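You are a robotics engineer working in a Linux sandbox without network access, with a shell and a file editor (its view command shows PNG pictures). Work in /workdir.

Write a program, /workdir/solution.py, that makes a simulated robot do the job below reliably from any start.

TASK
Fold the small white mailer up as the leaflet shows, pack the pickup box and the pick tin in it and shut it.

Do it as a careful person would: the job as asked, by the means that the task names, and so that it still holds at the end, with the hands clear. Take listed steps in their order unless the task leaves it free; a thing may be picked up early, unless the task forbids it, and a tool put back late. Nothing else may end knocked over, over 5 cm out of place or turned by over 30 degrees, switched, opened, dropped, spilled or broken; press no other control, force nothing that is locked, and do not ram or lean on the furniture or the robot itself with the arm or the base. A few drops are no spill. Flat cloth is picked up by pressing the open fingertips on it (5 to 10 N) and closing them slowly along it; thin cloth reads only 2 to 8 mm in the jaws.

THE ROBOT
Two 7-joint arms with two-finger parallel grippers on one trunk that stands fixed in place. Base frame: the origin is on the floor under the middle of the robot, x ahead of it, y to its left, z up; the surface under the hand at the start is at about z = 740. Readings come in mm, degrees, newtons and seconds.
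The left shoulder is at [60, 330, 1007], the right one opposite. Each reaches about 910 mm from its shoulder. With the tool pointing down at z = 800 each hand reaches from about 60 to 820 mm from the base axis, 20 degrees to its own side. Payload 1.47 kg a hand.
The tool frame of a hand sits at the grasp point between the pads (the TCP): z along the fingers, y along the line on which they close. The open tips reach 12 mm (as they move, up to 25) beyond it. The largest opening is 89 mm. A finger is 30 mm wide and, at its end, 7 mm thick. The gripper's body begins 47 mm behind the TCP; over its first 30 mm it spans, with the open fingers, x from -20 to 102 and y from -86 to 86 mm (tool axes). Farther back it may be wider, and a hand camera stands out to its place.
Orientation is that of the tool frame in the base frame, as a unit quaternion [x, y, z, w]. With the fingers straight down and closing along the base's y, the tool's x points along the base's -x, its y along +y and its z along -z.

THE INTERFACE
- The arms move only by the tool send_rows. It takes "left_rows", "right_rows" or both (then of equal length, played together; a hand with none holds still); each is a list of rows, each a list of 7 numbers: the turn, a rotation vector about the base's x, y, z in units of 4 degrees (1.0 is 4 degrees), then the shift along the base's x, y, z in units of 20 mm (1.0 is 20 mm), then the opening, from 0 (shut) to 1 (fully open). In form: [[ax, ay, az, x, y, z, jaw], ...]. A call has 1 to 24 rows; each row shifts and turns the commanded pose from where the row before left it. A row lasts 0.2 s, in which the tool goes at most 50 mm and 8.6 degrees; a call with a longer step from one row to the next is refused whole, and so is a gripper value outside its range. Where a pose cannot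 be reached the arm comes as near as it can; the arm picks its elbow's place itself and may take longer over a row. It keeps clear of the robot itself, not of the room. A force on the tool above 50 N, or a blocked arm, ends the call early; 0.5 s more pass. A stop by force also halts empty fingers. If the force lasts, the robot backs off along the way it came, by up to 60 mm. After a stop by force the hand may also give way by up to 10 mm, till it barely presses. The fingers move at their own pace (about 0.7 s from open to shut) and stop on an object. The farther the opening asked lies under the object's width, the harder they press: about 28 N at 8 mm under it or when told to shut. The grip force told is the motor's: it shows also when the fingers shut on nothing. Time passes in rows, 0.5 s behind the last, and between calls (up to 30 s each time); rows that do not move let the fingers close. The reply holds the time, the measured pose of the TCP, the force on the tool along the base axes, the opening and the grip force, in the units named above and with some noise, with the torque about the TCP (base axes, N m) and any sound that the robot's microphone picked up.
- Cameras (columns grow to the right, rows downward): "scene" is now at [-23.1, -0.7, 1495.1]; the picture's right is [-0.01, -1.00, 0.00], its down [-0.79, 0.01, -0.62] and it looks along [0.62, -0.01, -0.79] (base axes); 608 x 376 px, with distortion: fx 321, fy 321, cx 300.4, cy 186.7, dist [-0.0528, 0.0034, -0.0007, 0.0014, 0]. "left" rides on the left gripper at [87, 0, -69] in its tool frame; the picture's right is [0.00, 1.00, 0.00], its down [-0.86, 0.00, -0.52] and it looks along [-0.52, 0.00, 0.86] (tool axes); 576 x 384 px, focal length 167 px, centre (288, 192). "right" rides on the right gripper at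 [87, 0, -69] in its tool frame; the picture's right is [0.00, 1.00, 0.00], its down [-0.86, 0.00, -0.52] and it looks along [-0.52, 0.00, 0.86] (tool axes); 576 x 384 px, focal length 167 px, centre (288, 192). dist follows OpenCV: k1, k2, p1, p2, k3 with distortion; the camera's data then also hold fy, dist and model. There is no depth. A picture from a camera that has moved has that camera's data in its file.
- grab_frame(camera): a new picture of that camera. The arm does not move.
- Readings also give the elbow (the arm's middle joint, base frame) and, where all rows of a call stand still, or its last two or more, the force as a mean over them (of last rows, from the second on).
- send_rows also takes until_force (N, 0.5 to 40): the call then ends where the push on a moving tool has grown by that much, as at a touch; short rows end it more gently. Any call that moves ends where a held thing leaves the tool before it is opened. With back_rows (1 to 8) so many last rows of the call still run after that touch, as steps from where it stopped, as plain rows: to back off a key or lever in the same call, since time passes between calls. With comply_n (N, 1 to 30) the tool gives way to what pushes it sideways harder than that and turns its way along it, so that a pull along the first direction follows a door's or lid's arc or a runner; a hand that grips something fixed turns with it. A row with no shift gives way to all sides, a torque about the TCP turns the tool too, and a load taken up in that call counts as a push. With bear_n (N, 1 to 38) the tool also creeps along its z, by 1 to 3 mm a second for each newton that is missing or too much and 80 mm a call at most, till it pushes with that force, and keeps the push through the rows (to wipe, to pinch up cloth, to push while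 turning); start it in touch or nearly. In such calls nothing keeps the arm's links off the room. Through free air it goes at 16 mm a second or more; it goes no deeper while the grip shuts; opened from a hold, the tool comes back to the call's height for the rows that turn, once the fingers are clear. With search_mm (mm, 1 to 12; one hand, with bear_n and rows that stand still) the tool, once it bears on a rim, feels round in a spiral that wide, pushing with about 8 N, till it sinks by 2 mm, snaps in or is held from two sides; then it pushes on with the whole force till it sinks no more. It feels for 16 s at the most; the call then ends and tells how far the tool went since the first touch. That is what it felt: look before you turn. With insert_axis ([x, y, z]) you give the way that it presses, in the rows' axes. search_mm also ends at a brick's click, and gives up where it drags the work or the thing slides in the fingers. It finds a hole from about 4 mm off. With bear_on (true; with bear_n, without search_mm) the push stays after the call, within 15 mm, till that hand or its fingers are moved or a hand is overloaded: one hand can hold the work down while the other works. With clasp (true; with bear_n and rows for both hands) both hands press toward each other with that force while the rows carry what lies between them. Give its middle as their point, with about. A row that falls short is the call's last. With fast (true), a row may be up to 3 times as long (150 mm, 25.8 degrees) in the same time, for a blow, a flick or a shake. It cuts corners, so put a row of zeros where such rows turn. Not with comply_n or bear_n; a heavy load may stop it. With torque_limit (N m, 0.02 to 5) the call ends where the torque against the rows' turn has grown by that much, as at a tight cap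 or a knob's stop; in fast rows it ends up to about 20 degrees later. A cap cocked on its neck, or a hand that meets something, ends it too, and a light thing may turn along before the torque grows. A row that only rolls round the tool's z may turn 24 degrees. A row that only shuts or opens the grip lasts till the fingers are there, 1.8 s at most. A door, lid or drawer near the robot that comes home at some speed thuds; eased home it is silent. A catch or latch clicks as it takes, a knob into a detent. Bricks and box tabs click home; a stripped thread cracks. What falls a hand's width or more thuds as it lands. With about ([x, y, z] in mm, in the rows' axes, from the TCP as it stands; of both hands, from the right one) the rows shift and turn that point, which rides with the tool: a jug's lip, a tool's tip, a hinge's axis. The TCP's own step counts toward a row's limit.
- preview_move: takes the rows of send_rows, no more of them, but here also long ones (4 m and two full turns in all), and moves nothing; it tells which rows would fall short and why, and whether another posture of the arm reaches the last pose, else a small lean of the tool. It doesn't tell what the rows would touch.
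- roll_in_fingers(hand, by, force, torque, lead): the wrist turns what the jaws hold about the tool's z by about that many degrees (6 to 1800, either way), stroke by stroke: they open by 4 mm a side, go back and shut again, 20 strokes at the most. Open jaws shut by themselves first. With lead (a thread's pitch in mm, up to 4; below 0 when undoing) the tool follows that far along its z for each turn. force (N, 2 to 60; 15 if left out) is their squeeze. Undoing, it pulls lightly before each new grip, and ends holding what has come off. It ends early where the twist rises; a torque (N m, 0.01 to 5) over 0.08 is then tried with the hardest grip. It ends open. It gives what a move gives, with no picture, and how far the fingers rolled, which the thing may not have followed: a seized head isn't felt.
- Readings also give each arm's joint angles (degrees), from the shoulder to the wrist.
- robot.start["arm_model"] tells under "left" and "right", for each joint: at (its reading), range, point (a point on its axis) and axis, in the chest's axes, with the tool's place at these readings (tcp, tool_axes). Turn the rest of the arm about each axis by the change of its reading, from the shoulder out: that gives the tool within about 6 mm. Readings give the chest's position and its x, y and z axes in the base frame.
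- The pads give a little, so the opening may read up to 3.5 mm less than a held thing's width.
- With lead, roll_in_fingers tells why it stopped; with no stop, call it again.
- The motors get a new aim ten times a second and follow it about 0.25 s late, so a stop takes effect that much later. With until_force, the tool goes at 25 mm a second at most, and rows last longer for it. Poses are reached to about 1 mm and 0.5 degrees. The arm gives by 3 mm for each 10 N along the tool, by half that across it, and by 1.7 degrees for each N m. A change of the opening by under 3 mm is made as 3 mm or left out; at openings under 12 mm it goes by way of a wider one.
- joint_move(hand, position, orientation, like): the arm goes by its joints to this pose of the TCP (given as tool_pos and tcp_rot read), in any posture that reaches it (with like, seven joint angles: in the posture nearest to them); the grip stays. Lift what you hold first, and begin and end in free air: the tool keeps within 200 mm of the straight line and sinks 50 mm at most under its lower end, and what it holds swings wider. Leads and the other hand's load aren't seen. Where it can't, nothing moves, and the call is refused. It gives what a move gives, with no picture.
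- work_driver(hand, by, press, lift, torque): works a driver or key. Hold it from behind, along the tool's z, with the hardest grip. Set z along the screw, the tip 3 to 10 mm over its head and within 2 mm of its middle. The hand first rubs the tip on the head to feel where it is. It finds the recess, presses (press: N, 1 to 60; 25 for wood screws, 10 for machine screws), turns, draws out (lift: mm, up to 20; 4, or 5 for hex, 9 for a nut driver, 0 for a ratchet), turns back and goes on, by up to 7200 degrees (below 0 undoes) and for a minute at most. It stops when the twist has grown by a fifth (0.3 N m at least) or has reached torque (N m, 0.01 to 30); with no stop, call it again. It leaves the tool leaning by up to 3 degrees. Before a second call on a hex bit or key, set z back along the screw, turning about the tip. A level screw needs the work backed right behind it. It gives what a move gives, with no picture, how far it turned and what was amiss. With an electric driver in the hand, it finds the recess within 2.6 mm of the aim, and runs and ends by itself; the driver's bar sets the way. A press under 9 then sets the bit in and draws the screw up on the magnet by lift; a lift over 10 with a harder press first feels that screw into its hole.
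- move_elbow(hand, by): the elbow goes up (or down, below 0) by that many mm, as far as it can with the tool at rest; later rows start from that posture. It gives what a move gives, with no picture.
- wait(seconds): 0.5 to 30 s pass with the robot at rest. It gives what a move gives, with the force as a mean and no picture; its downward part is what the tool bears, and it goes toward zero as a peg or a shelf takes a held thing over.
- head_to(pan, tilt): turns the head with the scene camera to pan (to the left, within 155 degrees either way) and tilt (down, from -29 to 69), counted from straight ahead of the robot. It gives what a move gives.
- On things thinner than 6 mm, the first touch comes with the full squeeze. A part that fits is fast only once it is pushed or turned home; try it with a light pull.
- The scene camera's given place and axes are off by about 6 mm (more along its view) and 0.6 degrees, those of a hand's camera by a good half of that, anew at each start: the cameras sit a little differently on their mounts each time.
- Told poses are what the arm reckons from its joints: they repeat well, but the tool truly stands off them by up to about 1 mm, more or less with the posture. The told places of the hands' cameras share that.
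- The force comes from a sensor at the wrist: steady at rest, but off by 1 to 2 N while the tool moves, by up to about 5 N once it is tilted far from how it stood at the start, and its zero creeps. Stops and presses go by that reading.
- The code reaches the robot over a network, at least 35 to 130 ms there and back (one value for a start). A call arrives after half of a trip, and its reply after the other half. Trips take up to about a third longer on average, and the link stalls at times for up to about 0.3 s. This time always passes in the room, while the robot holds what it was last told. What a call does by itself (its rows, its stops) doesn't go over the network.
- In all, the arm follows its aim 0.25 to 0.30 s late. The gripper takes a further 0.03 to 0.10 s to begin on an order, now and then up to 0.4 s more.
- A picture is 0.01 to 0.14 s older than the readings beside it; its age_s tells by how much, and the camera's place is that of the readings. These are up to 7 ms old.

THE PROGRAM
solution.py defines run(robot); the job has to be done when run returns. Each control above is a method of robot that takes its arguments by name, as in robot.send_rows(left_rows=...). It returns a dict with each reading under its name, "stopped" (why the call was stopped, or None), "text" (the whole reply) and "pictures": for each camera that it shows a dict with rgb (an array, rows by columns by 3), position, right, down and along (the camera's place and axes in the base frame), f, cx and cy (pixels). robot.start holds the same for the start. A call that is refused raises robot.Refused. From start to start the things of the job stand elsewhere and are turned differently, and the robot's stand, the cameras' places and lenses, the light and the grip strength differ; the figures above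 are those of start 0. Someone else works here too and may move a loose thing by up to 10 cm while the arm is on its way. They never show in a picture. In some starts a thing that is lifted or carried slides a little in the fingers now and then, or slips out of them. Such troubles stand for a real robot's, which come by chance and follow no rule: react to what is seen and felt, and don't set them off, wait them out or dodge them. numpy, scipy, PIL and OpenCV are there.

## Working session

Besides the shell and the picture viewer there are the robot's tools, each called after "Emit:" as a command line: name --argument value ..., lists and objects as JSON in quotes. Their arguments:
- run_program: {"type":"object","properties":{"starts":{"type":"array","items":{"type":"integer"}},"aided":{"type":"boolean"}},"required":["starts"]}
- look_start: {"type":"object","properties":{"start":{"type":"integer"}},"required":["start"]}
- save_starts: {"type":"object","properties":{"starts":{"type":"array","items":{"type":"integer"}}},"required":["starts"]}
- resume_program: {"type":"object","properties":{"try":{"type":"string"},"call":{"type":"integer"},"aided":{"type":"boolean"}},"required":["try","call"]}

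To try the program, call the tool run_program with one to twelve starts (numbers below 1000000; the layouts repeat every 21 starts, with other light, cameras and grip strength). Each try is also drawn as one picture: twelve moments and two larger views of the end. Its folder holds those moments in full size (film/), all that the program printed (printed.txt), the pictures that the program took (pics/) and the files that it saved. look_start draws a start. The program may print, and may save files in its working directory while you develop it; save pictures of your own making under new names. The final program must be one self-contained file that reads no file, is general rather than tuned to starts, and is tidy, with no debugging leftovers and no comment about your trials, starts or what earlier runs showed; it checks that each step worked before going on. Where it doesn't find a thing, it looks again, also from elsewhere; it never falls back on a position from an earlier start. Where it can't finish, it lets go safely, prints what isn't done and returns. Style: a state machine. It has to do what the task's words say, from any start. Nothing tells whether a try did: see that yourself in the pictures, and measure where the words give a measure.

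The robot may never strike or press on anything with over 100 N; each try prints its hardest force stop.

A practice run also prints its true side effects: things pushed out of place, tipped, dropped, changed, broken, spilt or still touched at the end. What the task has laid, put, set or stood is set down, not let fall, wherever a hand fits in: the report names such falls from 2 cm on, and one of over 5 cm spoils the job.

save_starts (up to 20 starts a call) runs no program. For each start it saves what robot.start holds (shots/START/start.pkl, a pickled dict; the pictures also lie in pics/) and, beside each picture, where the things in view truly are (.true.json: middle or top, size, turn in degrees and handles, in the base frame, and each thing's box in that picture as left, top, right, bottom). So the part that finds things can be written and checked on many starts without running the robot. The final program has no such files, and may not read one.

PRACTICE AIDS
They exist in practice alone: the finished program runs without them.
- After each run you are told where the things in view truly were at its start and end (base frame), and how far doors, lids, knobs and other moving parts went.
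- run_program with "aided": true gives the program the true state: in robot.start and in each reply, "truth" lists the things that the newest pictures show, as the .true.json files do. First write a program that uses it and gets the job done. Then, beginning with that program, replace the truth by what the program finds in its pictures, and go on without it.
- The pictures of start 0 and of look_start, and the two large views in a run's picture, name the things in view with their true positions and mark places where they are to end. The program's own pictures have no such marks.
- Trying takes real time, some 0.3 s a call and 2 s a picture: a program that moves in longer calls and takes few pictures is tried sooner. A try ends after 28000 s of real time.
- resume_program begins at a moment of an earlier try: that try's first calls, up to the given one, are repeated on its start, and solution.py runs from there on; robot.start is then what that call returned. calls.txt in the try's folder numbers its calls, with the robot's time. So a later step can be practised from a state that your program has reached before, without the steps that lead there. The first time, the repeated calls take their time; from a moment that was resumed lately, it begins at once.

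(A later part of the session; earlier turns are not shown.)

Emit:
run_program --starts '[105,107,109,111,113,115,117,119,121,123]' --aided false

```text
start 105: the program ran to its end; ended at 603 s after 312 calls; force stops 0; side effects: none; picture: runs/071_start105/film.png
truly, at the start (base frame, mm): small white mailer middle [568.0, -66.0, 741.0], turned -94.0 degrees; pickup box middle [579.0, 261.0, 749.0], turned -73.0 degrees; small white mailer inside top [572.0, -66.0, 743.0], turned -94.0 degrees; pick tin middle [594.0, -343.0, 748.0], turned -3.0 degrees; small white mailer right front ear middle [478.0, -168.0, 741.0], turned to -0.0 degrees (shut 90.0, open 0.0); small white mailer right inner wall middle [555.0, -248.0, 741.0], turned to 0.0 degrees (shut 90.0, open 0.0); small white mailer right wall top middle [557.0, -216.0, 741.0], turned to 0.0 degrees (shut 90.0, open 0.0); small white mailer right outer wall middle [559.0, -183.0, 741.0], turned to -0.0 degrees (shut 90.0, open 0.0); small white mailer right back ear middle [642.0, -180.0, 741.0], turned to 0.0 degrees (shut 90.0, open 0.0); small white mailer front wall middle [485.0, -60.0, 741.0], turned to 0.0 degrees (shut 90.0, open 0.0); small white mailer back wall middle [652.0, -72.0, 741.0], turned to -0.0 degrees (shut 90.0, open 0.0); small white mailer left front ear middle [495.0, 49.0, 741.0], turned to -0.0 degrees (shut 90.0, open 0.0); small white mailer right lid wing middle [726.0, -177.0, 741.0], turned to 0.0 degrees (shut 90.0, open 0.0); small white mailer left inner wall middle [582.0, 117.0, 741.0], turned to 0.0 degrees (shut 90.0, open 0.0); small white mailer left wall top middle [580.0, 85.0, 741.0], turned to 0.0 degrees (shut 90.0, open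 0.0); small white mailer left outer wall middle [577.0, 52.0, 741.0], turned to -0.0 degrees (shut 90.0, open 0.0)
truly, at the end (base frame, mm): small white mailer left wall top middle [481.0, 97.0, 801.0], turned to 89.9 degrees (shut 90.0, open 0.0); small white mailer right wall top middle [480.0, -73.0, 800.0], turned to 92.7 degrees (shut 90.0, open 0.0); small white mailer left outer wall middle [481.0, 101.0, 771.0], turned to 89.5 degrees (shut 90.0, open 0.0); small white mailer right outer wall middle [480.0, -76.0, 771.0], turned to 89.5 degrees (shut 90.0, open 0.0); small white mailer left inner wall middle [481.0, 94.0, 772.0], turned to 89.4 degrees (shut 90.0, open 0.0); small white mailer right inner wall middle [480.0, -69.0, 771.0], turned to 86.6 degrees (shut 90.0, open 0.0); small white mailer lid middle [481.0, 12.0, 798.0], turned to 91.3 degrees (shut 90.0, open 0.0); small white mailer front wall middle [426.0, 13.0, 771.0], turned to 89.2 degrees (shut 90.0, open 0.0); small white mailer tuck flap middle [429.0, 13.0, 770.0], turned to 88.2 degrees (shut 90.0, open 0.0); small white mailer back wall middle [534.0, 12.0, 771.0], turned to 91.2 degrees (shut 90.0, open 0.0); mailer leaflet middle [794.0, 346.0, 873.0], turned -88.0 degrees; lamp jewel middle [448.0, -230.0, 585.0], turned -90.0 degrees; fuse cap middle [448.0, -150.0, 587.0], turned -90.0 degrees
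truly, parts that move: small white mailer right front ear turns from 90 (shut) to 0 (open) degrees: -0 at the start, -53.3 to 157.2 on the way, 89.5 at the end; small white mailer right inner wall turns from 90 (shut) to 0 (open) degrees: 0 at the start, 0 to 109.7 on the way, 86.6 at the end; small white mailer right wall top turns from 90 (shut) to 0 (open) degrees: 0 at the start, 0 to 99 on the way, 92.7 at the end; small white mailer right outer wall turns from 90 (shut) to 0 (open) degrees: -0 at the start, -1 to 90.4 on the way, 89.5 at the end; small white mailer right back ear turns from 90 (shut) to 0 (open) degrees: 0 at the start, -40.3 to 152.9 on the way, 89.5 at the end; small white mailer front wall turns from 90 (shut) to 0 (open) degrees: 0 at the start, 0 to 154.6 on the way, 89.2 at the end; small white mailer back wall turns from 90 (shut) to 0 (open) degrees: -0 at the start, -0 to 150.8 on the way, 91.2 at the end; small white mailer left front ear turns from 90 (shut) to 0 (open) degrees: -0 at the start, -53.3 to 154.9 on the way, 89.5 at the end
The mailer is folded, packed and shut.

start 107: the program ran to its end; ended at 639 s after 331 calls; force stops 2, the hardest at 50 N; side effects: none; picture: runs/071_start107/film.png
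truly, at the start (base frame, mm): small white mailer middle [598.0, 25.0, 741.0], turned -113.0 degrees; pickup box middle [598.0, 282.0, 749.0], turned -78.0 degrees; small white mailer inside top [602.0, 23.0, 743.0], turned -113.0 degrees; pick tin middle [583.0, -277.0, 748.0], turned 15.0 degrees; small white mailer right inner wall middle [527.0, -144.0, 741.0], turned to 0.0 degrees (shut 90.0, open 0.0); small white mailer right wall top middle [540.0, -114.0, 741.0], turned to 0.0 degrees (shut 90.0, open 0.0); small white mailer right front ear middle [480.0, -44.0, 741.0], turned to -0.0 degrees (shut 90.0, open 0.0); small white mailer right outer wall middle [553.0, -84.0, 741.0], turned to -0.0 degrees (shut 90.0, open 0.0); small white mailer right back ear middle [632.0, -107.0, 741.0], turned to 0.0 degrees (shut 90.0, open 0.0); small white mailer front wall middle [522.0, 57.0, 741.0], turned to 0.0 degrees (shut 90.0, open 0.0); small white mailer right lid wing middle [713.0, -131.0, 741.0], turned to 0.0 degrees (shut 90.0, open 0.0); small white mailer back wall middle [675.0, -8.0, 741.0], turned to -0.0 degrees (shut 90.0, open 0.0)
truly, at the end (base frame, mm): small white mailer left wall top middle [481.0, 99.0, 800.0], turned to 91.2 degrees (shut 90.0, open 0.0); small white mailer right wall top middle [480.0, -71.0, 800.0], turned to 93.3 degrees (shut 90.0, open 0.0); small white mailer left outer wall middle [481.0, 102.0, 771.0], turned to 89.5 degrees (shut 90.0, open 0.0); small white mailer right outer wall middle [480.0, -75.0, 771.0], turned to 89.5 degrees (shut 90.0, open 0.0); small white mailer left inner wall middle [481.0, 95.0, 771.0], turned to 88.1 degrees (shut 90.0, open 0.0); small white mailer right inner wall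 middle [480.0, -68.0, 771.0], turned to 85.9 degrees (shut 90.0, open 0.0); small white mailer lid middle [481.0, 14.0, 798.0], turned to 91.3 degrees (shut 90.0, open 0.0); small white mailer front wall middle [426.0, 14.0, 771.0], turned to 89.2 degrees (shut 90.0, open 0.0); small white mailer tuck flap middle [429.0, 14.0, 770.0], turned to 88.2 degrees (shut 90.0, open 0.0); small white mailer back wall middle [534.0, 13.0, 771.0], turned to 91.2 degrees (shut 90.0, open 0.0); lamp jewel middle [448.0, -180.0, 585.0], turned -90.0 degrees; mailer leaflet middle [810.0, 424.0, 873.0], turned -92.0 degrees
truly, parts that move: small white mailer right inner wall turns from 90 (shut) to 0 (open) degrees: 0 at the start, 0 to 108.5 on the way, 85.9 at the end; small white mailer right wall top turns from 90 (shut) to 0 (open) degrees: 0 at the start, 0 to 99.2 on the way, 93.3 at the end; small white mailer right front ear turns from 90 (shut) to 0 (open) degrees: -0 at the start, -57 to 156.7 on the way, 89.5 at the end; small white mailer right outer wall turns from 90 (shut) to 0 (open) degrees: -0 at the start, -0.3 to 90.4 on the way, 89.5 at the end; small white mailer right back ear turns from 90 (shut) to 0 (open) degrees: 0 at the start, -36.6 to 153.9 on the way, 89.5 at the end; small white mailer front wall turns from 90 (shut) to 0 (open) degrees: 0 at the start, 0 to 155.5 on the way, 89.2 at the end; small white mailer right lid wing turns from 90 (shut) to 0 (open) degrees: 0 at the start, -1.5 to 172 on the way, 89 at the end; small white mailer back wall turns from 90 (shut) to 0 (open) degrees: -0 at the start, -0.1 to 149.9 on the way, 91.2 at the end
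The mailer is folded, packed and shut.

start 109: the program ran to its end; ended at 618 s after 319 calls; force stops 1, the hardest at 50 N; side effects: none; picture: runs/071_start109/film.png
truly, at the start (base frame, mm): small white mailer middle [460.0, -76.0, 741.0], turned -69.0 degrees; pickup box middle [501.0, 241.0, 749.0], turned -112.0 degrees; small white mailer inside top [464.0, -75.0, 743.0], turned -69.0 degrees; pick tin middle [542.0, -350.0, 748.0], turned 17.0 degrees; small white mailer left inner wall middle [395.0, 95.0, 741.0], turned to 0.0 degrees (shut 90.0, open 0.0); small white mailer left back ear middle [498.0, 54.0, 741.0], turned to 0.0 degrees (shut 90.0, open 0.0); small white mailer left wall top middle [407.0, 65.0, 741.0], turned to 0.0 degrees (shut 90.0, open 0.0); small white mailer left lid wing middle [580.0, 74.0, 741.0], turned to 0.0 degrees (shut 90.0, open 0.0); small white mailer left outer wall middle [418.0, 34.0, 741.0], turned to -0.0 degrees (shut 90.0, open 0.0); small white mailer right inner wall middle [525.0, -248.0, 741.0], turned to 0.0 degrees (shut 90.0, open 0.0); small white mailer right wall top middle [513.0, -218.0, 741.0], turned to 0.0 degrees (shut 90.0, open 0.0); small white mailer right outer wall middle [502.0, -187.0, 741.0], turned to -0.0 degrees (shut 90.0, open 0.0); small white mailer right front ear middle [422.0, -207.0, 741.0], turned to -0.0 degrees (shut 90.0, open 0.0); small white mailer left front ear middle [345.0, -4.0, 741.0], turned to -0.0 degrees (shut 90.0, open 0.0); small white mailer back wall middle [538.0, -47.0, 741.0], turned to -0.0 degrees (shut 90.0, open 0.0); small white mailer lid middle [615.0, -18.0, 741.0], turned to -0.0 degrees (shut 90.0,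 open 0.0)
truly, at the end (base frame, mm): small white mailer left wall top middle [471.0, 97.0, 801.0], turned to 88.3 degrees (shut 90.0, open 0.0); small white mailer right wall top middle [470.0, -74.0, 801.0], turned to 84.2 degrees (shut 90.0, open 0.0); small white mailer left outer wall middle [471.0, 100.0, 771.0], turned to 89.5 degrees (shut 90.0, open 0.0); small white mailer right outer wall middle [470.0, -77.0, 771.0], turned to 89.6 degrees (shut 90.0, open 0.0); small white mailer left inner wall middle [471.0, 93.0, 772.0], turned to 91.0 degrees (shut 90.0, open 0.0); small white mailer right inner wall middle [471.0, -70.0, 772.0], turned to 95.1 degrees (shut 90.0, open 0.0); small white mailer lid middle [471.0, 11.0, 798.0], turned to 91.4 degrees (shut 90.0, open 0.0); small white mailer front wall middle [416.0, 12.0, 771.0], turned to 89.2 degrees (shut 90.0, open 0.0); small white mailer tuck flap middle [420.0, 12.0, 770.0], turned to 88.2 degrees (shut 90.0, open 0.0); mailer leaflet middle [727.0, 377.0, 873.0], turned -102.0 degrees; small white mailer back wall middle [524.0, 11.0, 771.0], turned to 91.2 degrees (shut 90.0, open 0.0)
truly, parts that move: small white mailer left inner wall turns from 90 (shut) to 0 (open) degrees: 0 at the start, -0.1 to 109.7 on the way, 91 at the end; small white mailer left back ear turns from 90 (shut) to 0 (open) degrees: 0 at the start, -21.5 to 153.1 on the way, 89.5 at the end; small white mailer left wall top turns from 90 (shut) to 0 (open) degrees: 0 at the start, 0 to 97.7 on the way, 88.3 at the end; small white mailer left lid wing turns from 90 (shut) to 0 (open) degrees: 0 at the start, -0.1 to 172 on the way, 90 at the end; small white mailer left outer wall turns from 90 (shut) to 0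 (open) degrees: -0 at the start, -0 to 90.4 on the way, 89.5 at the end; small white mailer right inner wall turns from 90 (shut) to 0 (open) degrees: 0 at the start, -0.1 to 110.2 on the way, 95.1 at the end; small white mailer right wall top turns from 90 (shut) to 0 (open) degrees: 0 at the start, 0 to 98.7 on the way, 84.2 at the end; small white mailer right outer wall turns from 90 (shut) to 0 (open) degrees: -0 at the start, -0.2 to 90.4 on the way, 89.6 at the end
The mailer is folded, packed and shut.

start 111: the program ran to its end; ended at 641 s after 324 calls; force stops 0; side effects: none; picture: runs/071_start111/film.png
truly, at the start (base frame, mm): small white mailer middle [613.0, -157.0, 741.0], turned -42.0 degrees; pickup box middle [624.0, 210.0, 749.0], turned -84.0 degrees; small white mailer inside top [615.0, -154.0, 743.0], turned -42.0 degrees; pick tin middle [610.0, -398.0, 748.0], turned 17.0 degrees; small white mailer left inner wall middle [477.0, -34.0, 741.0], turned to 0.0 degrees (shut 90.0, open 0.0); small white mailer left wall top middle [501.0, -56.0, 741.0], turned to 0.0 degrees (shut 90.0, open 0.0); small white mailer left back ear middle [587.0, -23.0, 741.0], turned to 0.0 degrees (shut 90.0, open 0.0); small white mailer left outer wall middle [525.0, -78.0, 741.0], turned to -0.0 degrees (shut 90.0, open 0.0); small white mailer left lid wing middle [651.0, 32.0, 741.0], turned to 0.0 degrees (shut 90.0, open 0.0); small white mailer left front ear middle [477.0, -145.0, 741.0], turned to -0.0 degrees (shut 90.0, open 0.0); small white mailer front wall middle [557.0, -219.0, 741.0], turned to 0.0 degrees (shut 90.0, open 0.0); small white mailer back wall middle [669.0, -95.0, 741.0], turned to -0.0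 degrees (shut 90.0, open 0.0); small white mailer lid middle [723.0, -34.0, 741.0], turned to -0.0 degrees (shut 90.0, open 0.0); small white mailer tuck flap middle [776.0, 24.0, 741.0], turned to -0.0 degrees (shut 90.0, open 0.0); small white mailer right front ear middle [638.0, -291.0, 741.0], turned to -0.0 degrees (shut 90.0, open 0.0); valve tray middle [575.0, 95.0, 579.0], turned -90.0 degrees
truly, at the end (base frame, mm): small white mailer left wall top middle [492.0, 98.0, 801.0], turned to 90.1 degrees (shut 90.0, open 0.0); small white mailer right wall top middle [490.0, -72.0, 801.0], turned to 88.4 degrees (shut 90.0, open 0.0); small white mailer left outer wall middle [492.0, 101.0, 771.0], turned to 89.5 degrees (shut 90.0, open 0.0); small white mailer right outer wall middle [490.0, -76.0, 771.0], turned to 89.5 degrees (shut 90.0, open 0.0); small white mailer left inner wall middle [492.0, 94.0, 772.0], turned to 89.2 degrees (shut 90.0, open 0.0); small white mailer right inner wall middle [490.0, -69.0, 772.0], turned to 90.9 degrees (shut 90.0, open 0.0); small white mailer lid middle [492.0, 13.0, 798.0], turned to 91.3 degrees (shut 90.0, open 0.0); small white mailer front wall middle [437.0, 14.0, 771.0], turned to 89.2 degrees (shut 90.0, open 0.0); small white mailer tuck flap middle [440.0, 13.0, 770.0], turned to 88.2 degrees (shut 90.0, open 0.0); small white mailer back wall middle [545.0, 12.0, 771.0], turned to 91.2 degrees (shut 90.0, open 0.0); lamp jewel middle [498.0, -280.0, 585.0], turned -90.0 degrees; fuse cap middle [498.0, -200.0, 587.0], turned -90.0 degrees
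truly, parts that move: small white mailer left inner wall turns from 90 (shut) to 0 (open) degrees: 0 at the start, 0 to 109.5 on the way, 89.2 at the end; small white mailer left wall top turns from 90 (shut) to 0 (open) degrees: 0 at the start, 0 to 99 on the way, 90.1 at the end; small white mailer left back ear turns from 90 (shut) to 0 (open) degrees: 0 at the start, -43.3 to 153.1 on the way, 89.5 at the end; small white mailer left outer wall turns from 90 (shut) to 0 (open) degrees: -0 at the start, -0 to 90.5 on the way, 89.5 at the end; small white mailer left lid wing turns from 90 (shut) to 0 (open) degrees: 0 at the start, -0.5 to 172 on the way, 90.1 at the end; small white mailer left front ear turns from 90 (shut) to 0 (open) degrees: -0 at the start, -54.3 to 153.8 on the way, 89.5 at the end; small white mailer front wall turns from 90 (shut) to 0 (open) degrees: 0 at the start, 0 to 154.9 on the way, 89.2 at the end; small white mailer back wall turns from 90 (shut) to 0 (open) degrees: -0 at the start, -0.1 to 151.7 on the way, 91.2 at the end
The mailer is folded, packed and shut.

start 113: the program ran to its end; ended at 613 s after 329 calls; force stops 0; side effects: none; picture: runs/071_start113/film.png
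truly, at the start (base frame, mm): small white mailer middle [488.0, -56.0, 741.0], turned -110.0 degrees; pickup box middle [550.0, 235.0, 749.0], turned -75.0 degrees; small white mailer inside top [492.0, -58.0, 743.0], turned -110.0 degrees; pick tin middle [503.0, -335.0, 748.0], turned 15.0 degrees; small white mailer left front ear middle [448.0, 74.0, 741.0], turned to -0.0 degrees (shut 90.0, open 0.0); small white mailer left wall top middle [540.0, 85.0, 741.0], turned to 0.0 degrees (shut 90.0, open 0.0); small white mailer left inner wall middle [551.0, 116.0, 741.0], turned to 0.0 degrees (shut 90.0, open 0.0); small white mailer left outer wall middle [528.0, 54.0, 741.0], turned to -0.0 degrees (shut 90.0, open 0.0); small white mailer front wall middle [410.0, -28.0, 741.0], turned to 0.0 degrees (shut 90.0, open 0.0); small white mailer right inner wall middle [425.0, -228.0, 741.0], turned to 0.0 degrees (shut 90.0, open 0.0); small white mailer right wall top middle [436.0, -198.0, 741.0], turned to 0.0 degrees (shut 90.0, open 0.0); small white mailer right outer wall middle [447.0, -167.0, 741.0], turned to -0.0 degrees (shut 90.0, open 0.0); small white mailer left back ear middle [602.0, 17.0, 741.0], turned to 0.0 degrees (shut 90.0, open 0.0); small white mailer right front ear middle [374.0, -130.0, 741.0], turned to -0.0 degrees (shut 90.0, open 0.0); small white mailer right back ear middle [528.0, -187.0, 741.0], turned to 0.0 degrees (shut 90.0, open 0.0); small white mailer back wall middle [567.0, -85.0, 741.0], turned to -0.0 degrees (shut 90.0, open 0.0)
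truly, at the end (base frame, mm): small white mailer left wall top middle [471.0, 98.0, 800.0], turned to 90.5 degrees (shut 90.0, open 0.0); small white mailer right wall top middle [469.0, -73.0, 800.0], turned to 90.5 degrees (shut 90.0, open 0.0); small white mailer left outer wall middle [471.0, 101.0, 771.0], turned to 89.5 degrees (shut 90.0, open 0.0); small white mailer right outer wall middle [469.0, -76.0, 771.0], turned to 89.5 degrees (shut 90.0, open 0.0); small white mailer left inner wall middle [471.0, 94.0, 771.0], turned to 88.8 degrees (shut 90.0, open 0.0); small white mailer right inner wall middle [470.0, -69.0, 771.0], turned to 88.8 degrees (shut 90.0, open 0.0); small white mailer lid middle [471.0, 12.0, 798.0], turned to 91.3 degrees (shut 90.0, open 0.0); small white mailer front wall middle [416.0, 13.0, 771.0], turned to 89.2 degrees (shut 90.0, open 0.0); small white mailer tuck flap middle [419.0, 13.0, 770.0], turned to 88.2 degrees (shut 90.0, open 0.0); small white mailer back wall middle [524.0, 12.0, 771.0], turned to 91.2 degrees (shut 90.0, open 0.0); mailer leaflet middle [766.0, 340.0, 873.0], turned -88.0 degrees; amplifier chassis middle [470.0, 455.0, 624.0], turned -90.0 degrees
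truly, parts that move: small white mailer left front ear turns from 90 (shut) to 0 (open) degrees: -0 at the start, -56.6 to 154.4 on the way, 89.5 at the end; small white mailer left wall top turns from 90 (shut) to 0 (open) degrees: 0 at the start, 0 to 98.9 on the way, 90.5 at the end; small white mailer left inner wall turns from 90 (shut) to 0 (open) degrees: 0 at the start, 0 to 109.5 on the way, 88.8 at the end; small white mailer left outer wall turns from 90 (shut) to 0 (open) degrees: -0 at the start, -0 to 90.5 on the way, 89.5 at the end; small white mailer front wall turns from 90 (shut) to 0 (open) degrees: 0 at the start, 0 to 155.6 on the way, 89.2 at the end; small white mailer right inner wall turns from 90 (shut) to 0 (open) degrees: 0 at the start, 0 to 109 on the way, 88.8 at the end; small white mailer right wall top turns from 90 (shut) to 0 (open) degrees: 0 at the start, 0 to 99.1 on the way, 90.5 at the end; small white mailer right outer wall turns from 90 (shut) to 0 (open) degrees: -0 at the start, -0.6 to 90.4 on the way, 89.5 at the end
The mailer is folded, packed and shut.

start 115: the program ran to its end; ended at 627 s after 315 calls; force stops 0; side effects: none; picture: runs/071_start115/film.png
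truly, at the start (base frame, mm): small white mailer middle [592.0, -48.0, 741.0], turned -119.0 degrees; pickup box middle [627.0, 282.0, 749.0], turned -71.0 degrees; small white mailer inside top [596.0, -50.0, 743.0], turned -119.0 degrees; pick tin middle [619.0, -276.0, 748.0], turned 34.0 degrees; small white mailer left front ear middle [573.0, 86.0, 741.0], turned to -0.0 degrees (shut 90.0, open 0.0); small white mailer front wall middle [519.0, -8.0, 741.0], turned to 0.0 degrees (shut 90.0, open 0.0); small white mailer left outer wall middle [649.0, 55.0, 741.0], turned to -0.0 degrees (shut 90.0, open 0.0); small white mailer left wall top middle [665.0, 84.0, 741.0], turned to 0.0 degrees (shut 90.0, open 0.0); small white mailer right front ear middle [468.0, -104.0, 741.0], turned to -0.0 degrees (shut 90.0, open 0.0); small white mailer right inner wall middle [504.0, -209.0, 741.0], turned to 0.0 degrees (shut 90.0, open 0.0); small white mailer right wall top middle [519.0, -180.0, 741.0], turned to 0.0 degrees (shut 90.0, open 0.0); small white mailer left inner wall middle [681.0, 112.0, 741.0], turned to 0.0 degrees (shut 90.0, open 0.0); small white mailer right outer wall middle [535.0, -152.0, 741.0], turned to -0.0 degrees (shut 90.0, open 0.0); small white mailer right back ear middle [612.0, -183.0, 741.0], turned to 0.0 degrees (shut 90.0, open 0.0); small white mailer left back ear middle [717.0, 7.0, 741.0], turned to 0.0 degrees (shut 90.0, open 0.0); small white mailer back wall middle [666.0, -89.0, 741.0], turned to -0.0 degrees (shut 90.0, open 0.0)
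truly, at the end (base frame, mm): small white mailer left wall top middle [492.0, 97.0, 800.0], turned to 91.8 degrees (shut 90.0, open 0.0); small white mailer right wall top middle [491.0, -73.0, 801.0], turned to 87.2 degrees (shut 90.0, open 0.0); small white mailer left outer wall middle [492.0, 100.0, 771.0], turned to 89.5 degrees (shut 90.0, open 0.0); small white mailer right outer wall middle [491.0, -77.0, 771.0], turned to 89.5 degrees (shut 90.0, open 0.0); small white mailer left inner wall middle [492.0, 93.0, 771.0], turned to 87.5 degrees (shut 90.0, open 0.0); small white mailer right inner wall middle [491.0, -70.0, 772.0], turned to 92.1 degrees (shut 90.0, open 0.0); small white mailer lid middle [492.0, 12.0, 798.0], turned to 91.4 degrees (shut 90.0, open 0.0); small white mailer front wall middle [437.0, 12.0, 771.0], turned to 89.2 degrees (shut 90.0, open 0.0); preamp valve middle [498.0, 275.0, 608.0], turned -81.0 degrees; preamp valve middle [498.0, 195.0, 608.0], turned -102.0 degrees; lamp jewel middle [498.0, -180.0, 585.0], turned -90.0 degrees; preamp valve middle [498.0, 115.0, 608.0], turned -82.0 degrees
truly, parts that move: small white mailer left front ear turns from 90 (shut) to 0 (open) degrees: -0 at the start, -60.8 to 161.4 on the way, 89.5 at the end; small white mailer front wall turns from 90 (shut) to 0 (open) degrees: 0 at the start, 0 to 156.8 on the way, 89.2 at the end; small white mailer left outer wall turns from 90 (shut) to 0 (open) degrees: -0 at the start, -0 to 90.5 on the way, 89.5 at the end; small white mailer left wall top turns from 90 (shut) to 0 (open) degrees: 0 at the start, 0 to 99.3 on the way, 91.8 at the end; small white mailer right front ear turns from 90 (shut) to 0 (open) degrees: -0 at the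 start, -60.8 to 152.8 on the way, 89.5 at the end; small white mailer right inner wall turns from 90 (shut) to 0 (open) degrees: 0 at the start, 0 to 109.7 on the way, 92.1 at the end; small white mailer right wall top turns from 90 (shut) to 0 (open) degrees: 0 at the start, 0 to 98.1 on the way, 87.2 at the end; small white mailer left inner wall turns from 90 (shut) to 0 (open) degrees: 0 at the start, 0 to 109.2 on the way, 87.5 at the end
The mailer is folded, packed and shut.

start 117: the program ran to its end; ended at 627 s after 329 calls; force stops 0; side effects: none; picture: runs/071_start117/film.png
truly, at the start (base frame, mm): small white mailer middle [585.0, -64.0, 741.0], turned -113.0 degrees; pickup box middle [581.0, 257.0, 749.0], turned -89.0 degrees; small white mailer inside top [589.0, -65.0, 743.0], turned -113.0 degrees; pick tin middle [560.0, -340.0, 748.0], turned 17.0 degrees; small white mailer right front ear middle [467.0, -132.0, 741.0], turned to -0.0 degrees (shut 90.0, open 0.0); small white mailer right inner wall middle [513.0, -232.0, 741.0], turned to 0.0 degrees (shut 90.0, open 0.0); small white mailer right wall top middle [526.0, -203.0, 741.0], turned to 0.0 degrees (shut 90.0, open 0.0); small white mailer right outer wall middle [539.0, -172.0, 741.0], turned to -0.0 degrees (shut 90.0, open 0.0); small white mailer front wall middle [508.0, -31.0, 741.0], turned to 0.0 degrees (shut 90.0, open 0.0); small white mailer right back ear middle [618.0, -196.0, 741.0], turned to 0.0 degrees (shut 90.0, open 0.0); small white mailer back wall middle [662.0, -97.0, 741.0], turned to -0.0 degrees (shut 90.0, open 0.0); small white mailer right lid wing middle [699.0, -220.0, 741.0], turned to 0.0 degrees (shut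 90.0, open 0.0); small white mailer left front ear middle [552.0, 68.0, 741.0], turned to -0.0 degrees (shut 90.0, open 0.0)
truly, at the end (base frame, mm): small white mailer left wall top middle [481.0, 97.0, 800.0], turned to 92.0 degrees (shut 90.0, open 0.0); small white mailer right wall top middle [479.0, -73.0, 800.0], turned to 91.6 degrees (shut 90.0, open 0.0); small white mailer left outer wall middle [481.0, 101.0, 771.0], turned to 89.5 degrees (shut 90.0, open 0.0); small white mailer right outer wall middle [479.0, -76.0, 771.0], turned to 89.5 degrees (shut 90.0, open 0.0); small white mailer left inner wall middle [481.0, 93.0, 771.0], turned to 87.4 degrees (shut 90.0, open 0.0); small white mailer right inner wall middle [479.0, -69.0, 771.0], turned to 87.7 degrees (shut 90.0, open 0.0); small white mailer lid middle [480.0, 12.0, 798.0], turned to 91.3 degrees (shut 90.0, open 0.0); small white mailer front wall middle [426.0, 13.0, 771.0], turned to 89.2 degrees (shut 90.0, open 0.0); small white mailer tuck flap middle [429.0, 13.0, 770.0], turned to 88.2 degrees (shut 90.0, open 0.0); mailer leaflet middle [777.0, 377.0, 873.0], turned -96.0 degrees; lamp jewel middle [448.0, -230.0, 585.0], turned -90.0 degrees; fuse cap middle [448.0, -150.0, 587.0], turned -90.0 degrees
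truly, parts that move: small white mailer right front ear turns from 90 (shut) to 0 (open) degrees: -0 at the start, -49.3 to 156.9 on the way, 89.5 at the end; small white mailer right inner wall turns from 90 (shut) to 0 (open) degrees: 0 at the start, 0 to 110 on the way, 87.7 at the end; small white mailer right wall top turns from 90 (shut) to 0 (open) degrees: 0 at the start, 0 to 99.1 on the way, 91.6 at the end; small white mailer right outer wall turns from 90 (shut) to 0 (open) degrees: -0 at the start, -0.3 to 90.4 on the way, 89.5 at the end; small white mailer front wall turns from 90 (shut) to 0 (open) degrees: 0 at the start, 0 to 153.4 on the way, 89.2 at the end; small white mailer right back ear turns from 90 (shut) to 0 (open) degrees: 0 at the start, -32.5 to 152.6 on the way, 89.5 at the end; small white mailer back wall turns from 90 (shut) to 0 (open) degrees: -0 at the start, -0 to 148.8 on the way, 91.2 at the end; small white mailer right lid wing turns from 90 (shut) to 0 (open) degrees: 0 at the start, -1.5 to 172 on the way, 89 at the end
The mailer is folded, packed and shut.

start 119: the program ran to its end; ended at 599 s after 316 calls; force stops 1, the hardest at 50 N; side effects: none; picture: runs/071_start119/film.png
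truly, at the start (base frame, mm): small white mailer middle [568.0, 80.0, 741.0], turned 147.0 degrees; pickup box middle [577.0, 349.0, 749.0], turned -105.0 degrees; small white mailer inside top [566.0, 76.0, 743.0], turned 147.0 degrees; pick tin middle [569.0, -256.0, 748.0], turned 1.0 degrees; small white mailer right front ear middle [521.0, 207.0, 741.0], turned to -0.0 degrees (shut 90.0, open 0.0); small white mailer right inner wall middle [414.0, 179.0, 741.0], turned to 0.0 degrees (shut 90.0, open 0.0); small white mailer right wall top middle [441.0, 161.0, 741.0], turned to 0.0 degrees (shut 90.0, open 0.0); small white mailer right outer wall middle [469.0, 143.0, 741.0], turned to -0.0 degrees (shut 90.0, open 0.0); small white mailer tuck flap middle [436.0, -125.0, 741.0], turned to -0.0 degrees (shut 90.0, open 0.0); small white mailer lid middle [478.0, -60.0, 741.0], turned to -0.0 degrees (shut 90.0, open 0.0); small white mailer left lid wing middle [561.0, -113.0, 741.0], turned to 0.0 degrees (shut 90.0, open 0.0); small white mailer front wall middle [613.0, 150.0, 741.0], turned to 0.0 degrees (shut 90.0, open 0.0); small white mailer right back ear middle [432.0, 69.0, 741.0], turned to 0.0 degrees (shut 90.0, open 0.0); small white mailer right lid wing middle [395.0, -7.0, 741.0], turned to 0.0 degrees (shut 90.0, open 0.0); small white mailer back wall middle [523.0, 9.0, 741.0], turned to -0.0 degrees (shut 90.0, open 0.0); small white mailer left back ear middle [615.0, -48.0, 741.0], turned to 0.0 degrees (shut 90.0, open 0.0)
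truly, at the end (base frame, mm): small white mailer right wall top middle [480.0, -76.0, 800.0], turned to 93.3 degrees (shut 90.0, open 0.0); small white mailer left wall top middle [481.0, 94.0, 800.0], turned to 91.7 degrees (shut 90.0, open 0.0); small white mailer right outer wall middle [480.0, -80.0, 771.0], turned to 89.5 degrees (shut 90.0, open 0.0); small white mailer left outer wall middle [481.0, 98.0, 771.0], turned to 89.5 degrees (shut 90.0, open 0.0); small white mailer right lid wing middle [481.0, -68.0, 777.0], turned to 91.3 degrees (shut 90.0, open 0.0); small white mailer right inner wall middle [480.0, -72.0, 771.0], turned to 85.9 degrees (shut 90.0, open 0.0); small white mailer left inner wall middle [481.0, 90.0, 771.0], turned to 87.7 degrees (shut 90.0, open 0.0); small white mailer lid middle [481.0, 9.0, 798.0], turned to 91.3 degrees (shut 90.0, open 0.0); small white mailer front wall middle [426.0, 9.0, 771.0], turned to 89.2 degrees (shut 90.0, open 0.0); small white mailer tuck flap middle [429.0, 9.0, 770.0], turned to 88.2 degrees (shut 90.0, open 0.0); small white mailer back wall middle [534.0, 8.0, 771.0], turned to 91.2 degrees (shut 90.0, open 0.0); mailer leaflet middle [787.0, 465.0, 873.0], turned -86.0 degrees; lamp jewel middle [448.0, -130.0, 585.0], turned -90.0 degrees
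truly, parts that move: small white mailer right front ear turns from 90 (shut) to 0 (open) degrees: -0 at the start, -53 to 156.2 on the way, 89.5 at the end; small white mailer right inner wall turns from 90 (shut) to 0 (open) degrees: 0 at the start, -0.1 to 109.5 on the way, 85.9 at the end; small white mailer right wall top turns from 90 (shut) to 0 (open) degrees: 0 at the start, -0.1 to 98.2 on the way, 93.3 at the end; small white mailer right outer wall turns from 90 (shut) to 0 (open) degrees: -0 at the start, -0.3 to 90.4 on the way, 89.5 at the end; small white mailer tuck flap turns from 90 (shut) to 0 (open) degrees: -0 at the start, -3.1 to 108.3 on the way, 88.2 at the end; small white mailer lid turns from 90 (shut) to 0 (open) degrees: -0 at the start, -38.2 to 91.3 on the way, 91.3 at the end; small white mailer left lid wing turns from 90 (shut) to 0 (open) degrees: 0 at the start, -0.4 to 172 on the way, 89.2 at the end; small white mailer front wall turns from 90 (shut) to 0 (open) degrees: 0 at the start, 0 to 154.6 on the way, 89.2 at the end
The mailer is folded, packed and shut.

start 121: the program ran to its end; ended at 598 s after 311 calls; force stops 0; side effects: none; picture: runs/071_start121/film.png
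truly, at the start (base frame, mm): small white mailer middle [471.0, -55.0, 741.0], turned -97.0 degrees; pickup box middle [539.0, 278.0, 749.0], turned -98.0 degrees; small white mailer inside top [475.0, -56.0, 743.0], turned -97.0 degrees; pick tin middle [532.0, -305.0, 748.0], turned 9.0 degrees; small white mailer left inner wall middle [494.0, 127.0, 741.0], turned to 0.0 degrees (shut 90.0, open 0.0); small white mailer left wall top middle [490.0, 95.0, 741.0], turned to 0.0 degrees (shut 90.0, open 0.0); small white mailer left front ear middle [403.0, 63.0, 741.0], turned to -0.0 degrees (shut 90.0, open 0.0); small white mailer left outer wall middle [486.0, 62.0, 741.0], turned to -0.0 degrees (shut 90.0, open 0.0); small white mailer right inner wall middle [449.0, -237.0, 741.0], turned to 0.0 degrees (shut 90.0, open 0.0); small white mailer right wall top middle [453.0, -205.0, 741.0], turned to 0.0 degrees (shut 90.0, open 0.0); small white mailer right front ear middle [376.0, -153.0, 741.0], turned to -0.0 degrees (shut 90.0, open 0.0); small white mailer right outer wall middle [457.0, -172.0, 741.0], turned to -0.0 degrees (shut 90.0, open 0.0); small white mailer left back ear middle [566.0, 43.0, 741.0], turned to 0.0 degrees (shut 90.0, open 0.0); small white mailer front wall middle [389.0, -45.0, 741.0], turned to 0.0 degrees (shut 90.0, open 0.0); small white mailer right back ear middle [539.0, -173.0, 741.0], turned to 0.0 degrees (shut 90.0, open 0.0); small white mailer back wall middle [554.0, -65.0, 741.0], turned to -0.0 degrees (shut 90.0, open 0.0)
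truly, at the end (base frame, mm): small white mailer left wall top middle [482.0, 96.0, 801.0], turned to 90.2 degrees (shut 90.0, open 0.0); small white mailer right wall top middle [481.0, -74.0, 800.0], turned to 92.5 degrees (shut 90.0, open 0.0); small white mailer left outer wall middle [482.0, 100.0, 771.0], turned to 89.5 degrees (shut 90.0, open 0.0); small white mailer right outer wall middle [481.0, -77.0, 771.0], turned to 89.5 degrees (shut 90.0, open 0.0); small white mailer left inner wall middle [482.0, 93.0, 771.0], turned to 89.1 degrees (shut 90.0, open 0.0); small white mailer right inner wall middle [481.0, -70.0, 771.0], turned to 86.8 degrees (shut 90.0, open 0.0); small white mailer lid middle [482.0, 11.0, 798.0], turned to 91.3 degrees (shut 90.0, open 0.0); small white mailer front wall middle [427.0, 12.0, 771.0], turned to 89.2 degrees (shut 90.0, open 0.0); small white mailer tuck flap middle [430.0, 12.0, 770.0], turned to 88.2 degrees (shut 90.0, open 0.0); small white mailer back wall middle [535.0, 11.0, 771.0], turned to 91.2 degrees (shut 90.0, open 0.0); mailer leaflet middle [749.0, 396.0, 873.0], turned -93.0 degrees
truly, parts that move: small white mailer left inner wall turns from 90 (shut) to 0 (open) degrees: 0 at the start, 0 to 109.5 on the way, 89.1 at the end; small white mailer left wall top turns from 90 (shut) to 0 (open) degrees: 0 at the start, 0 to 98.5 on the way, 90.2 at the end; small white mailer left front ear turns from 90 (shut) to 0 (open) degrees: -0 at the start, -55.6 to 154.3 on the way, 89.5 at the end; small white mailer left outer wall turns from 90 (shut) to 0 (open) degrees: -0 at the start, -0 to 90.4 on the way, 89.5 at the end; small white mailer right inner wall turns from 90 (shut) to 0 (open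) degrees: 0 at the start, 0 to 110.3 on the way, 86.8 at the end; small white mailer right wall top turns from 90 (shut) to 0 (open) degrees: 0 at the start, 0 to 98.8 on the way, 92.5 at the end; small white mailer right front ear turns from 90 (shut) to 0 (open) degrees: -0 at the start, -55.6 to 154.7 on the way, 89.5 at the end; small white mailer right outer wall turns from 90 (shut) to 0 (open) degrees: -0 at the start, -0.2 to 90.4 on the way, 89.5 at the end
The mailer is folded, packed and shut.

start 123: the program ran to its end; ended at 177 s after 112 calls; force stops 1, the hardest at 50 N; side effects: none; picture: runs/071_start123/film.png
truly, at the start (base frame, mm): small white mailer middle [511.0, -25.0, 741.0], turned -99.0 degrees; pickup box middle [515.0, 314.0, 749.0], turned -84.0 degrees; small white mailer inside top [515.0, -26.0, 743.0], turned -99.0 degrees; pick tin middle [503.0, -298.0, 748.0], turned -18.0 degrees; small white mailer right front ear middle [413.0, -120.0, 741.0], turned to -0.0 degrees (shut 90.0, open 0.0); small white mailer right wall top middle [488.0, -174.0, 741.0], turned to 0.0 degrees (shut 90.0, open 0.0); small white mailer right inner wall middle [483.0, -206.0, 741.0], turned to 0.0 degrees (shut 90.0, open 0.0); small white mailer right outer wall middle [493.0, -142.0, 741.0], turned to -0.0 degrees (shut 90.0, open 0.0); small white mailer left front ear middle [447.0, 95.0, 741.0], turned to -0.0 degrees (shut 90.0, open 0.0); small white mailer right back ear middle [576.0, -145.0, 741.0], turned to 0.0 degrees (shut 90.0, open 0.0); small white mailer left inner wall middle [539.0, 156.0, 741.0], turned to 0.0 degrees (shut 90.0, open 0.0); small white mailer left wall top middle [534.0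, 124.0, 741.0], turned to 0.0 degrees (shut 90.0, open 0.0); small white mailer front wall middle [429.0, -12.0, 741.0], turned to 0.0 degrees (shut 90.0, open 0.0); small white mailer left outer wall middle [529.0, 92.0, 741.0], turned to -0.0 degrees (shut 90.0, open 0.0); small white mailer back wall middle [594.0, -38.0, 741.0], turned to -0.0 degrees (shut 90.0, open 0.0); small white mailer right lid wing middle [660.0, -148.0, 741.0], turned to 0.0 degrees (shut 90.0, open 0.0)
truly, at the end (base frame, mm): small white mailer middle [444.0, 97.0, 746.0], turned -169.0 degrees; pickup box middle [515.0, 314.0, 749.0], turned -84.0 degrees; small white mailer inside top [445.0, 93.0, 747.0], turned -169.0 degrees; pick tin middle [503.0, -298.0, 748.0], turned -18.0 degrees; small white mailer tuck flap middle [481.0, -100.0, 859.0], turned to 1.1 degrees (shut 90.0, open 0.0); small white mailer right lid wing middle [372.0, -54.0, 818.0], turned to 0.0 degrees (shut 90.0, open 0.0); small white mailer lid middle [469.0, -35.0, 818.0], turned to -22.9 degrees (shut 90.0, open 0.0); small white mailer left lid wing middle [566.0, -17.0, 818.0], turned to 0.0 degrees (shut 90.0, open 0.0); small white mailer right back ear middle [352.0, 4.0, 763.0], turned to -10.5 degrees (shut 90.0, open 0.0); small white mailer front wall middle [428.0, 178.0, 750.0], turned to 1.3 degrees (shut 90.0, open 0.0); small white mailer back wall middle [457.0, 26.0, 767.0], turned to 56.7 degrees (shut 90.0, open 0.0); small white mailer left front ear middle [535.0, 197.0, 751.0], turned to 0.3 degrees (shut 90.0, open 0.0); small white mailer right front ear middle [322.0, 157.0, 750.0], turned to 0.1 degrees (shut 90.0, open 0.0); small white mailer right outer wall middle [328.0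, 75.0, 746.0], turned to 0.2 degrees (shut 90.0, open 0.0); small white mailer left back ear middle [564.0, 44.0, 763.0], turned to -11.4 degrees (shut 90.0, open 0.0); small white mailer right wall top middle [296.0, 68.0, 746.0], turned to -0.0 degrees (shut 90.0, open 0.0)
truly, parts that move: small white mailer right front ear turns from 90 (shut) to 0 (open) degrees: -0 at the start, -0 to 0.1 on the way, 0.1 at the end; small white mailer right wall top turns from 90 (shut) to 0 (open) degrees: 0 at the start, 0 to 0.1 on the way, -0 at the end; small white mailer right inner wall turns from 90 (shut) to 0 (open) degrees: 0 at the start, 0 to 0 on the way, -0 at the end; small white mailer right outer wall turns from 90 (shut) to 0 (open) degrees: -0 at the start, -0.2 to 0.6 on the way, 0.2 at the end; small white mailer left front ear turns from 90 (shut) to 0 (open) degrees: -0 at the start, -0 to 0.3 on the way, 0.3 at the end; small white mailer right back ear turns from 90 (shut) to 0 (open) degrees: 0 at the start, -38.3 to 0.9 on the way, -10.5 at the end; small white mailer left inner wall turns from 90 (shut) to 0 (open) degrees: 0 at the start, 0 to 0.1 on the way, 0 at the end; small white mailer left wall top turns from 90 (shut) to 0 (open) degrees: 0 at the start, 0 to 0.2 on the way, 0 at the end
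LIFT_FRONT: the front wall is not in the jaws
LIFT_FRONT: the mailer is not to be seen
LIFT_FRONT: the flap is not in the jaws
LIFT_FRONT: the flap is not in the jaws
Not done: LIFT_FRONT, FRONT_WALL, SQUARE_UP, RIGHT_EARS, LEFT_EARS, LEFT_WALL, RIGHT_WALL, PACK_BOX, SHIFT_BOX, PACK_TIN, WINGS, SHUT_LID, PRESS_LID
```

View /workdir/runs/071_start123/film.png

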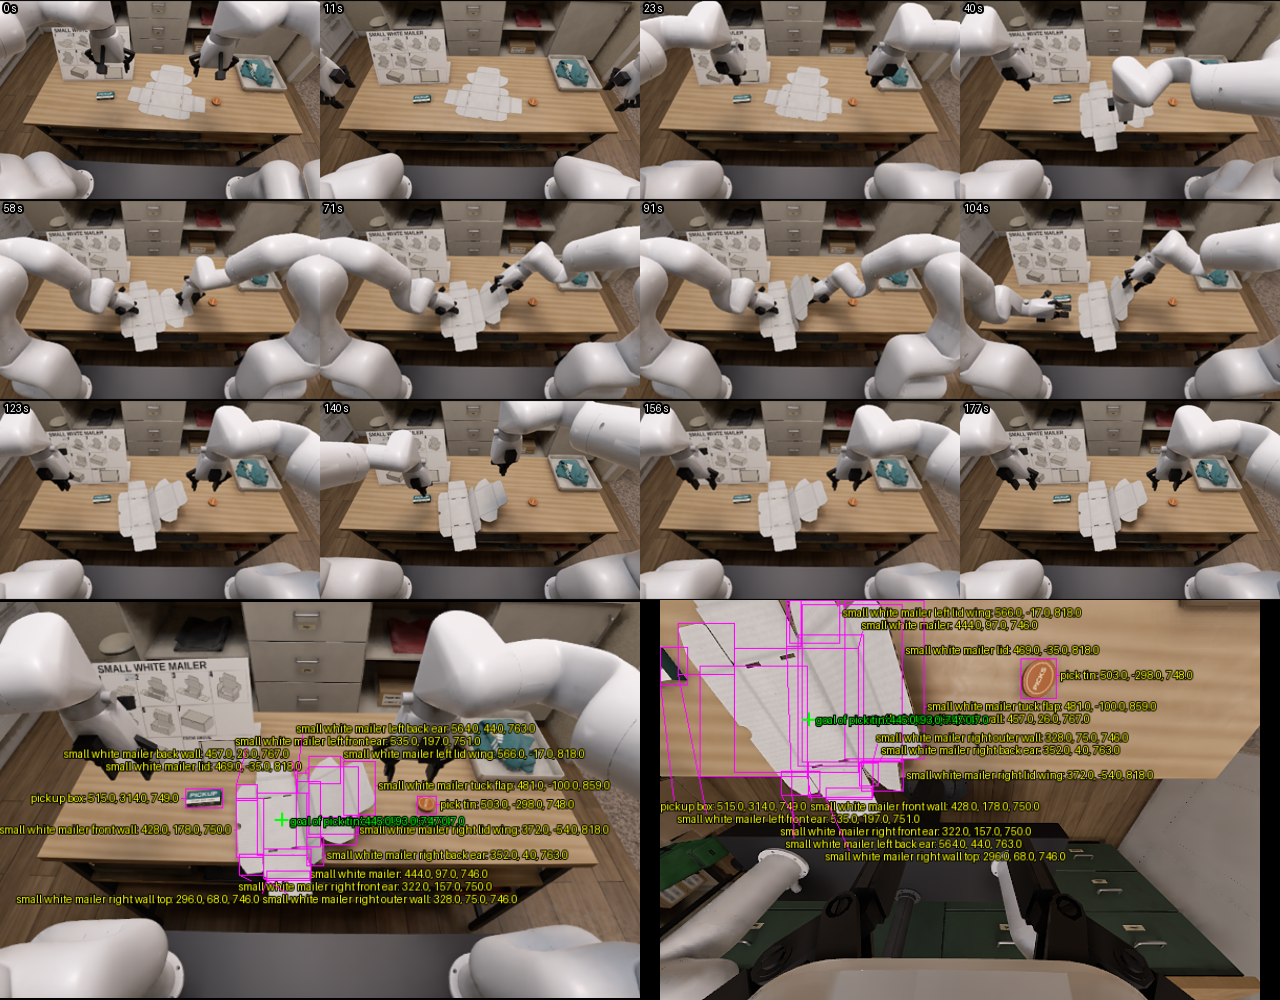

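```bash
cd /workdir; ls runs/071_start123 runs/071_start123/pics runs/071_start123/film; cut -c1-220 runs/071_start123/calls.txt | head -130
```

```text
runs/071_start123:
calls.txt
film
film.png
pics
printed.txt
solution.py

runs/071_start123/film:
00_0s.png
01_11s.png
02_23s.png
03_40s.png
04_58s.png
05_71s.png
06_91s.png
07_104s.png
08_123s.png
09_140s.png
10_156s.png
11_177s.png

runs/071_start123/pics:
000_left.json
000_left.png
000_right.json
000_right.png
000_scene.json
000_scene.png
006_scene.json
006_scene.png
008_left.json
008_left.png
009_right.json
009_right.png
012_left.json
012_left.png
013_right.json
013_right.png
014_left.json
014_left.png
015_right.json
015_right.png
022_left.json
022_left.png
023_right.json
023_right.png
029_left.json
029_left.png
030_right.json
030_right.png
038_left.json
038_left.png
039_right.json
039_right.png
048_right.json
048_right.png
076_left.json
076_left.png
077_right.json
077_right.png
096_left.json
096_left.png
097_right.json
097_right.png
098_scene.json
098_scene.png
109_left.json
109_left.png
110_right.json
110_right.png
111_scene.json
111_scene.png
125_left.json
125_left.png
126_right.json
126_right.png
127_scene.json
127_scene.png
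1 5.1 s joint_move
2 9.8 s joint_move
3 10.9 s head_to
4 11.0 s grab_frame
5 14.5 s send_rows
6 14.5 s grab_frame
7 14.6 s grab_frame
8 18.2 s send_rows
9 18.2 s grab_frame
10 18.3 s grab_frame
11 18.8 s grab_frame
12 18.9 s grab_frame
13 20.9 s send_rows
14 21.9 s send_rows
15 23.4 s send_rows
16 24.4 s send_rows
17 26.8 s send_rows
18 26.8 s grab_frame
19 26.9 s grab_frame
20 29.3 s send_rows
21 33.1 s send_rows
22 34.7 s send_rows
23 34.8 s grab_frame
24 34.8 s grab_frame
25 37.2 s send_rows
26 40.0 s joint_move
27 42.0 s send_rows
28 44.1 s joint_move
29 46.9 s send_rows
30 46.9 s grab_frame
31 47.0 s grab_frame
32 49.7 s send_rows
33 51.1 s send_rows
34 52.7 s send_rows
35 53.5 s send_rows
36 54.3 s send_rows
37 55.1 s send_rows
38 55.9 s send_rows
39 55.9 s grab_frame
40 57.9 s send_rows
41 59.5 s send_rows
42 60.9 s send_rows
43 61.7 s send_rows
44 65.7 s send_rows
45 67.3 s send_rows
46 71.2 s send_rows
47 73.0 s send_rows
48 77.0 s send_rows
49 78.6 s send_rows
50 80.8 s send_rows
51 84.8 s send_rows
52 86.4 s send_rows
53 87.4 s send_rows
54 88.3 s send_rows
55 90.5 s send_rows
56 93.9 s send_rows
57 95.9 s send_rows
58 96.7 s send_rows
59 99.0 s send_rows
60 99.1 s grab_frame
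61 99.1 s grab_frame
62 103.7 s send_rows
63 105.5 s send_rows
64 107.2 s send_rows
65 108.8 s send_rows
66 110.4 s send_rows
67 112.8 s send_rows
68 115.2 s send_rows
69 117.0 s send_rows
70 118.7 s joint_move
71 120.3 s send_rows
72 122.3 s joint_move
73 123.3 s send_rows
74 124.3 s send_rows
75 125.9 s send_rows
76 125.9 s grab_frame
77 126.0 s grab_frame
78 126.1 s grab_frame
79 129.4 s send_rows
80 130.8 s send_rows
81 132.4 s send_rows
82 133.4 s send_rows
83 134.8 s send_rows
84 135.8 s send_rows
85 136.7 s send_rows
86 137.7 s send_rows
87 139.5 s send_rows
88 139.5 s grab_frame
89 139.6 s grab_frame
90 139.7 s grab_frame
91 143.7 s send_rows
92 145.3 s send_rows
93 147.7 s send_rows
94 150.1 s send_rows
95 151.7 s send_rows
96 153.4 s joint_move
97 154.8 s send_rows
98 156.4 s joint_move
99 157.4 s send_rows
100 158.4 s send_rows
101 160.1 s send_rows
102 160.2 s grab_frame
103 160.2 s grab_frame
104 160.3 s grab_frame
105 164.4 s send_rows
106 166.0 s send_rows
107 168.3 s send_rows
108 170.7 s send_rows
109 172.3 s send_rows
110 174.1 s joint_move
111 175.5 s send_rows
112 177.1 s joint_move
```

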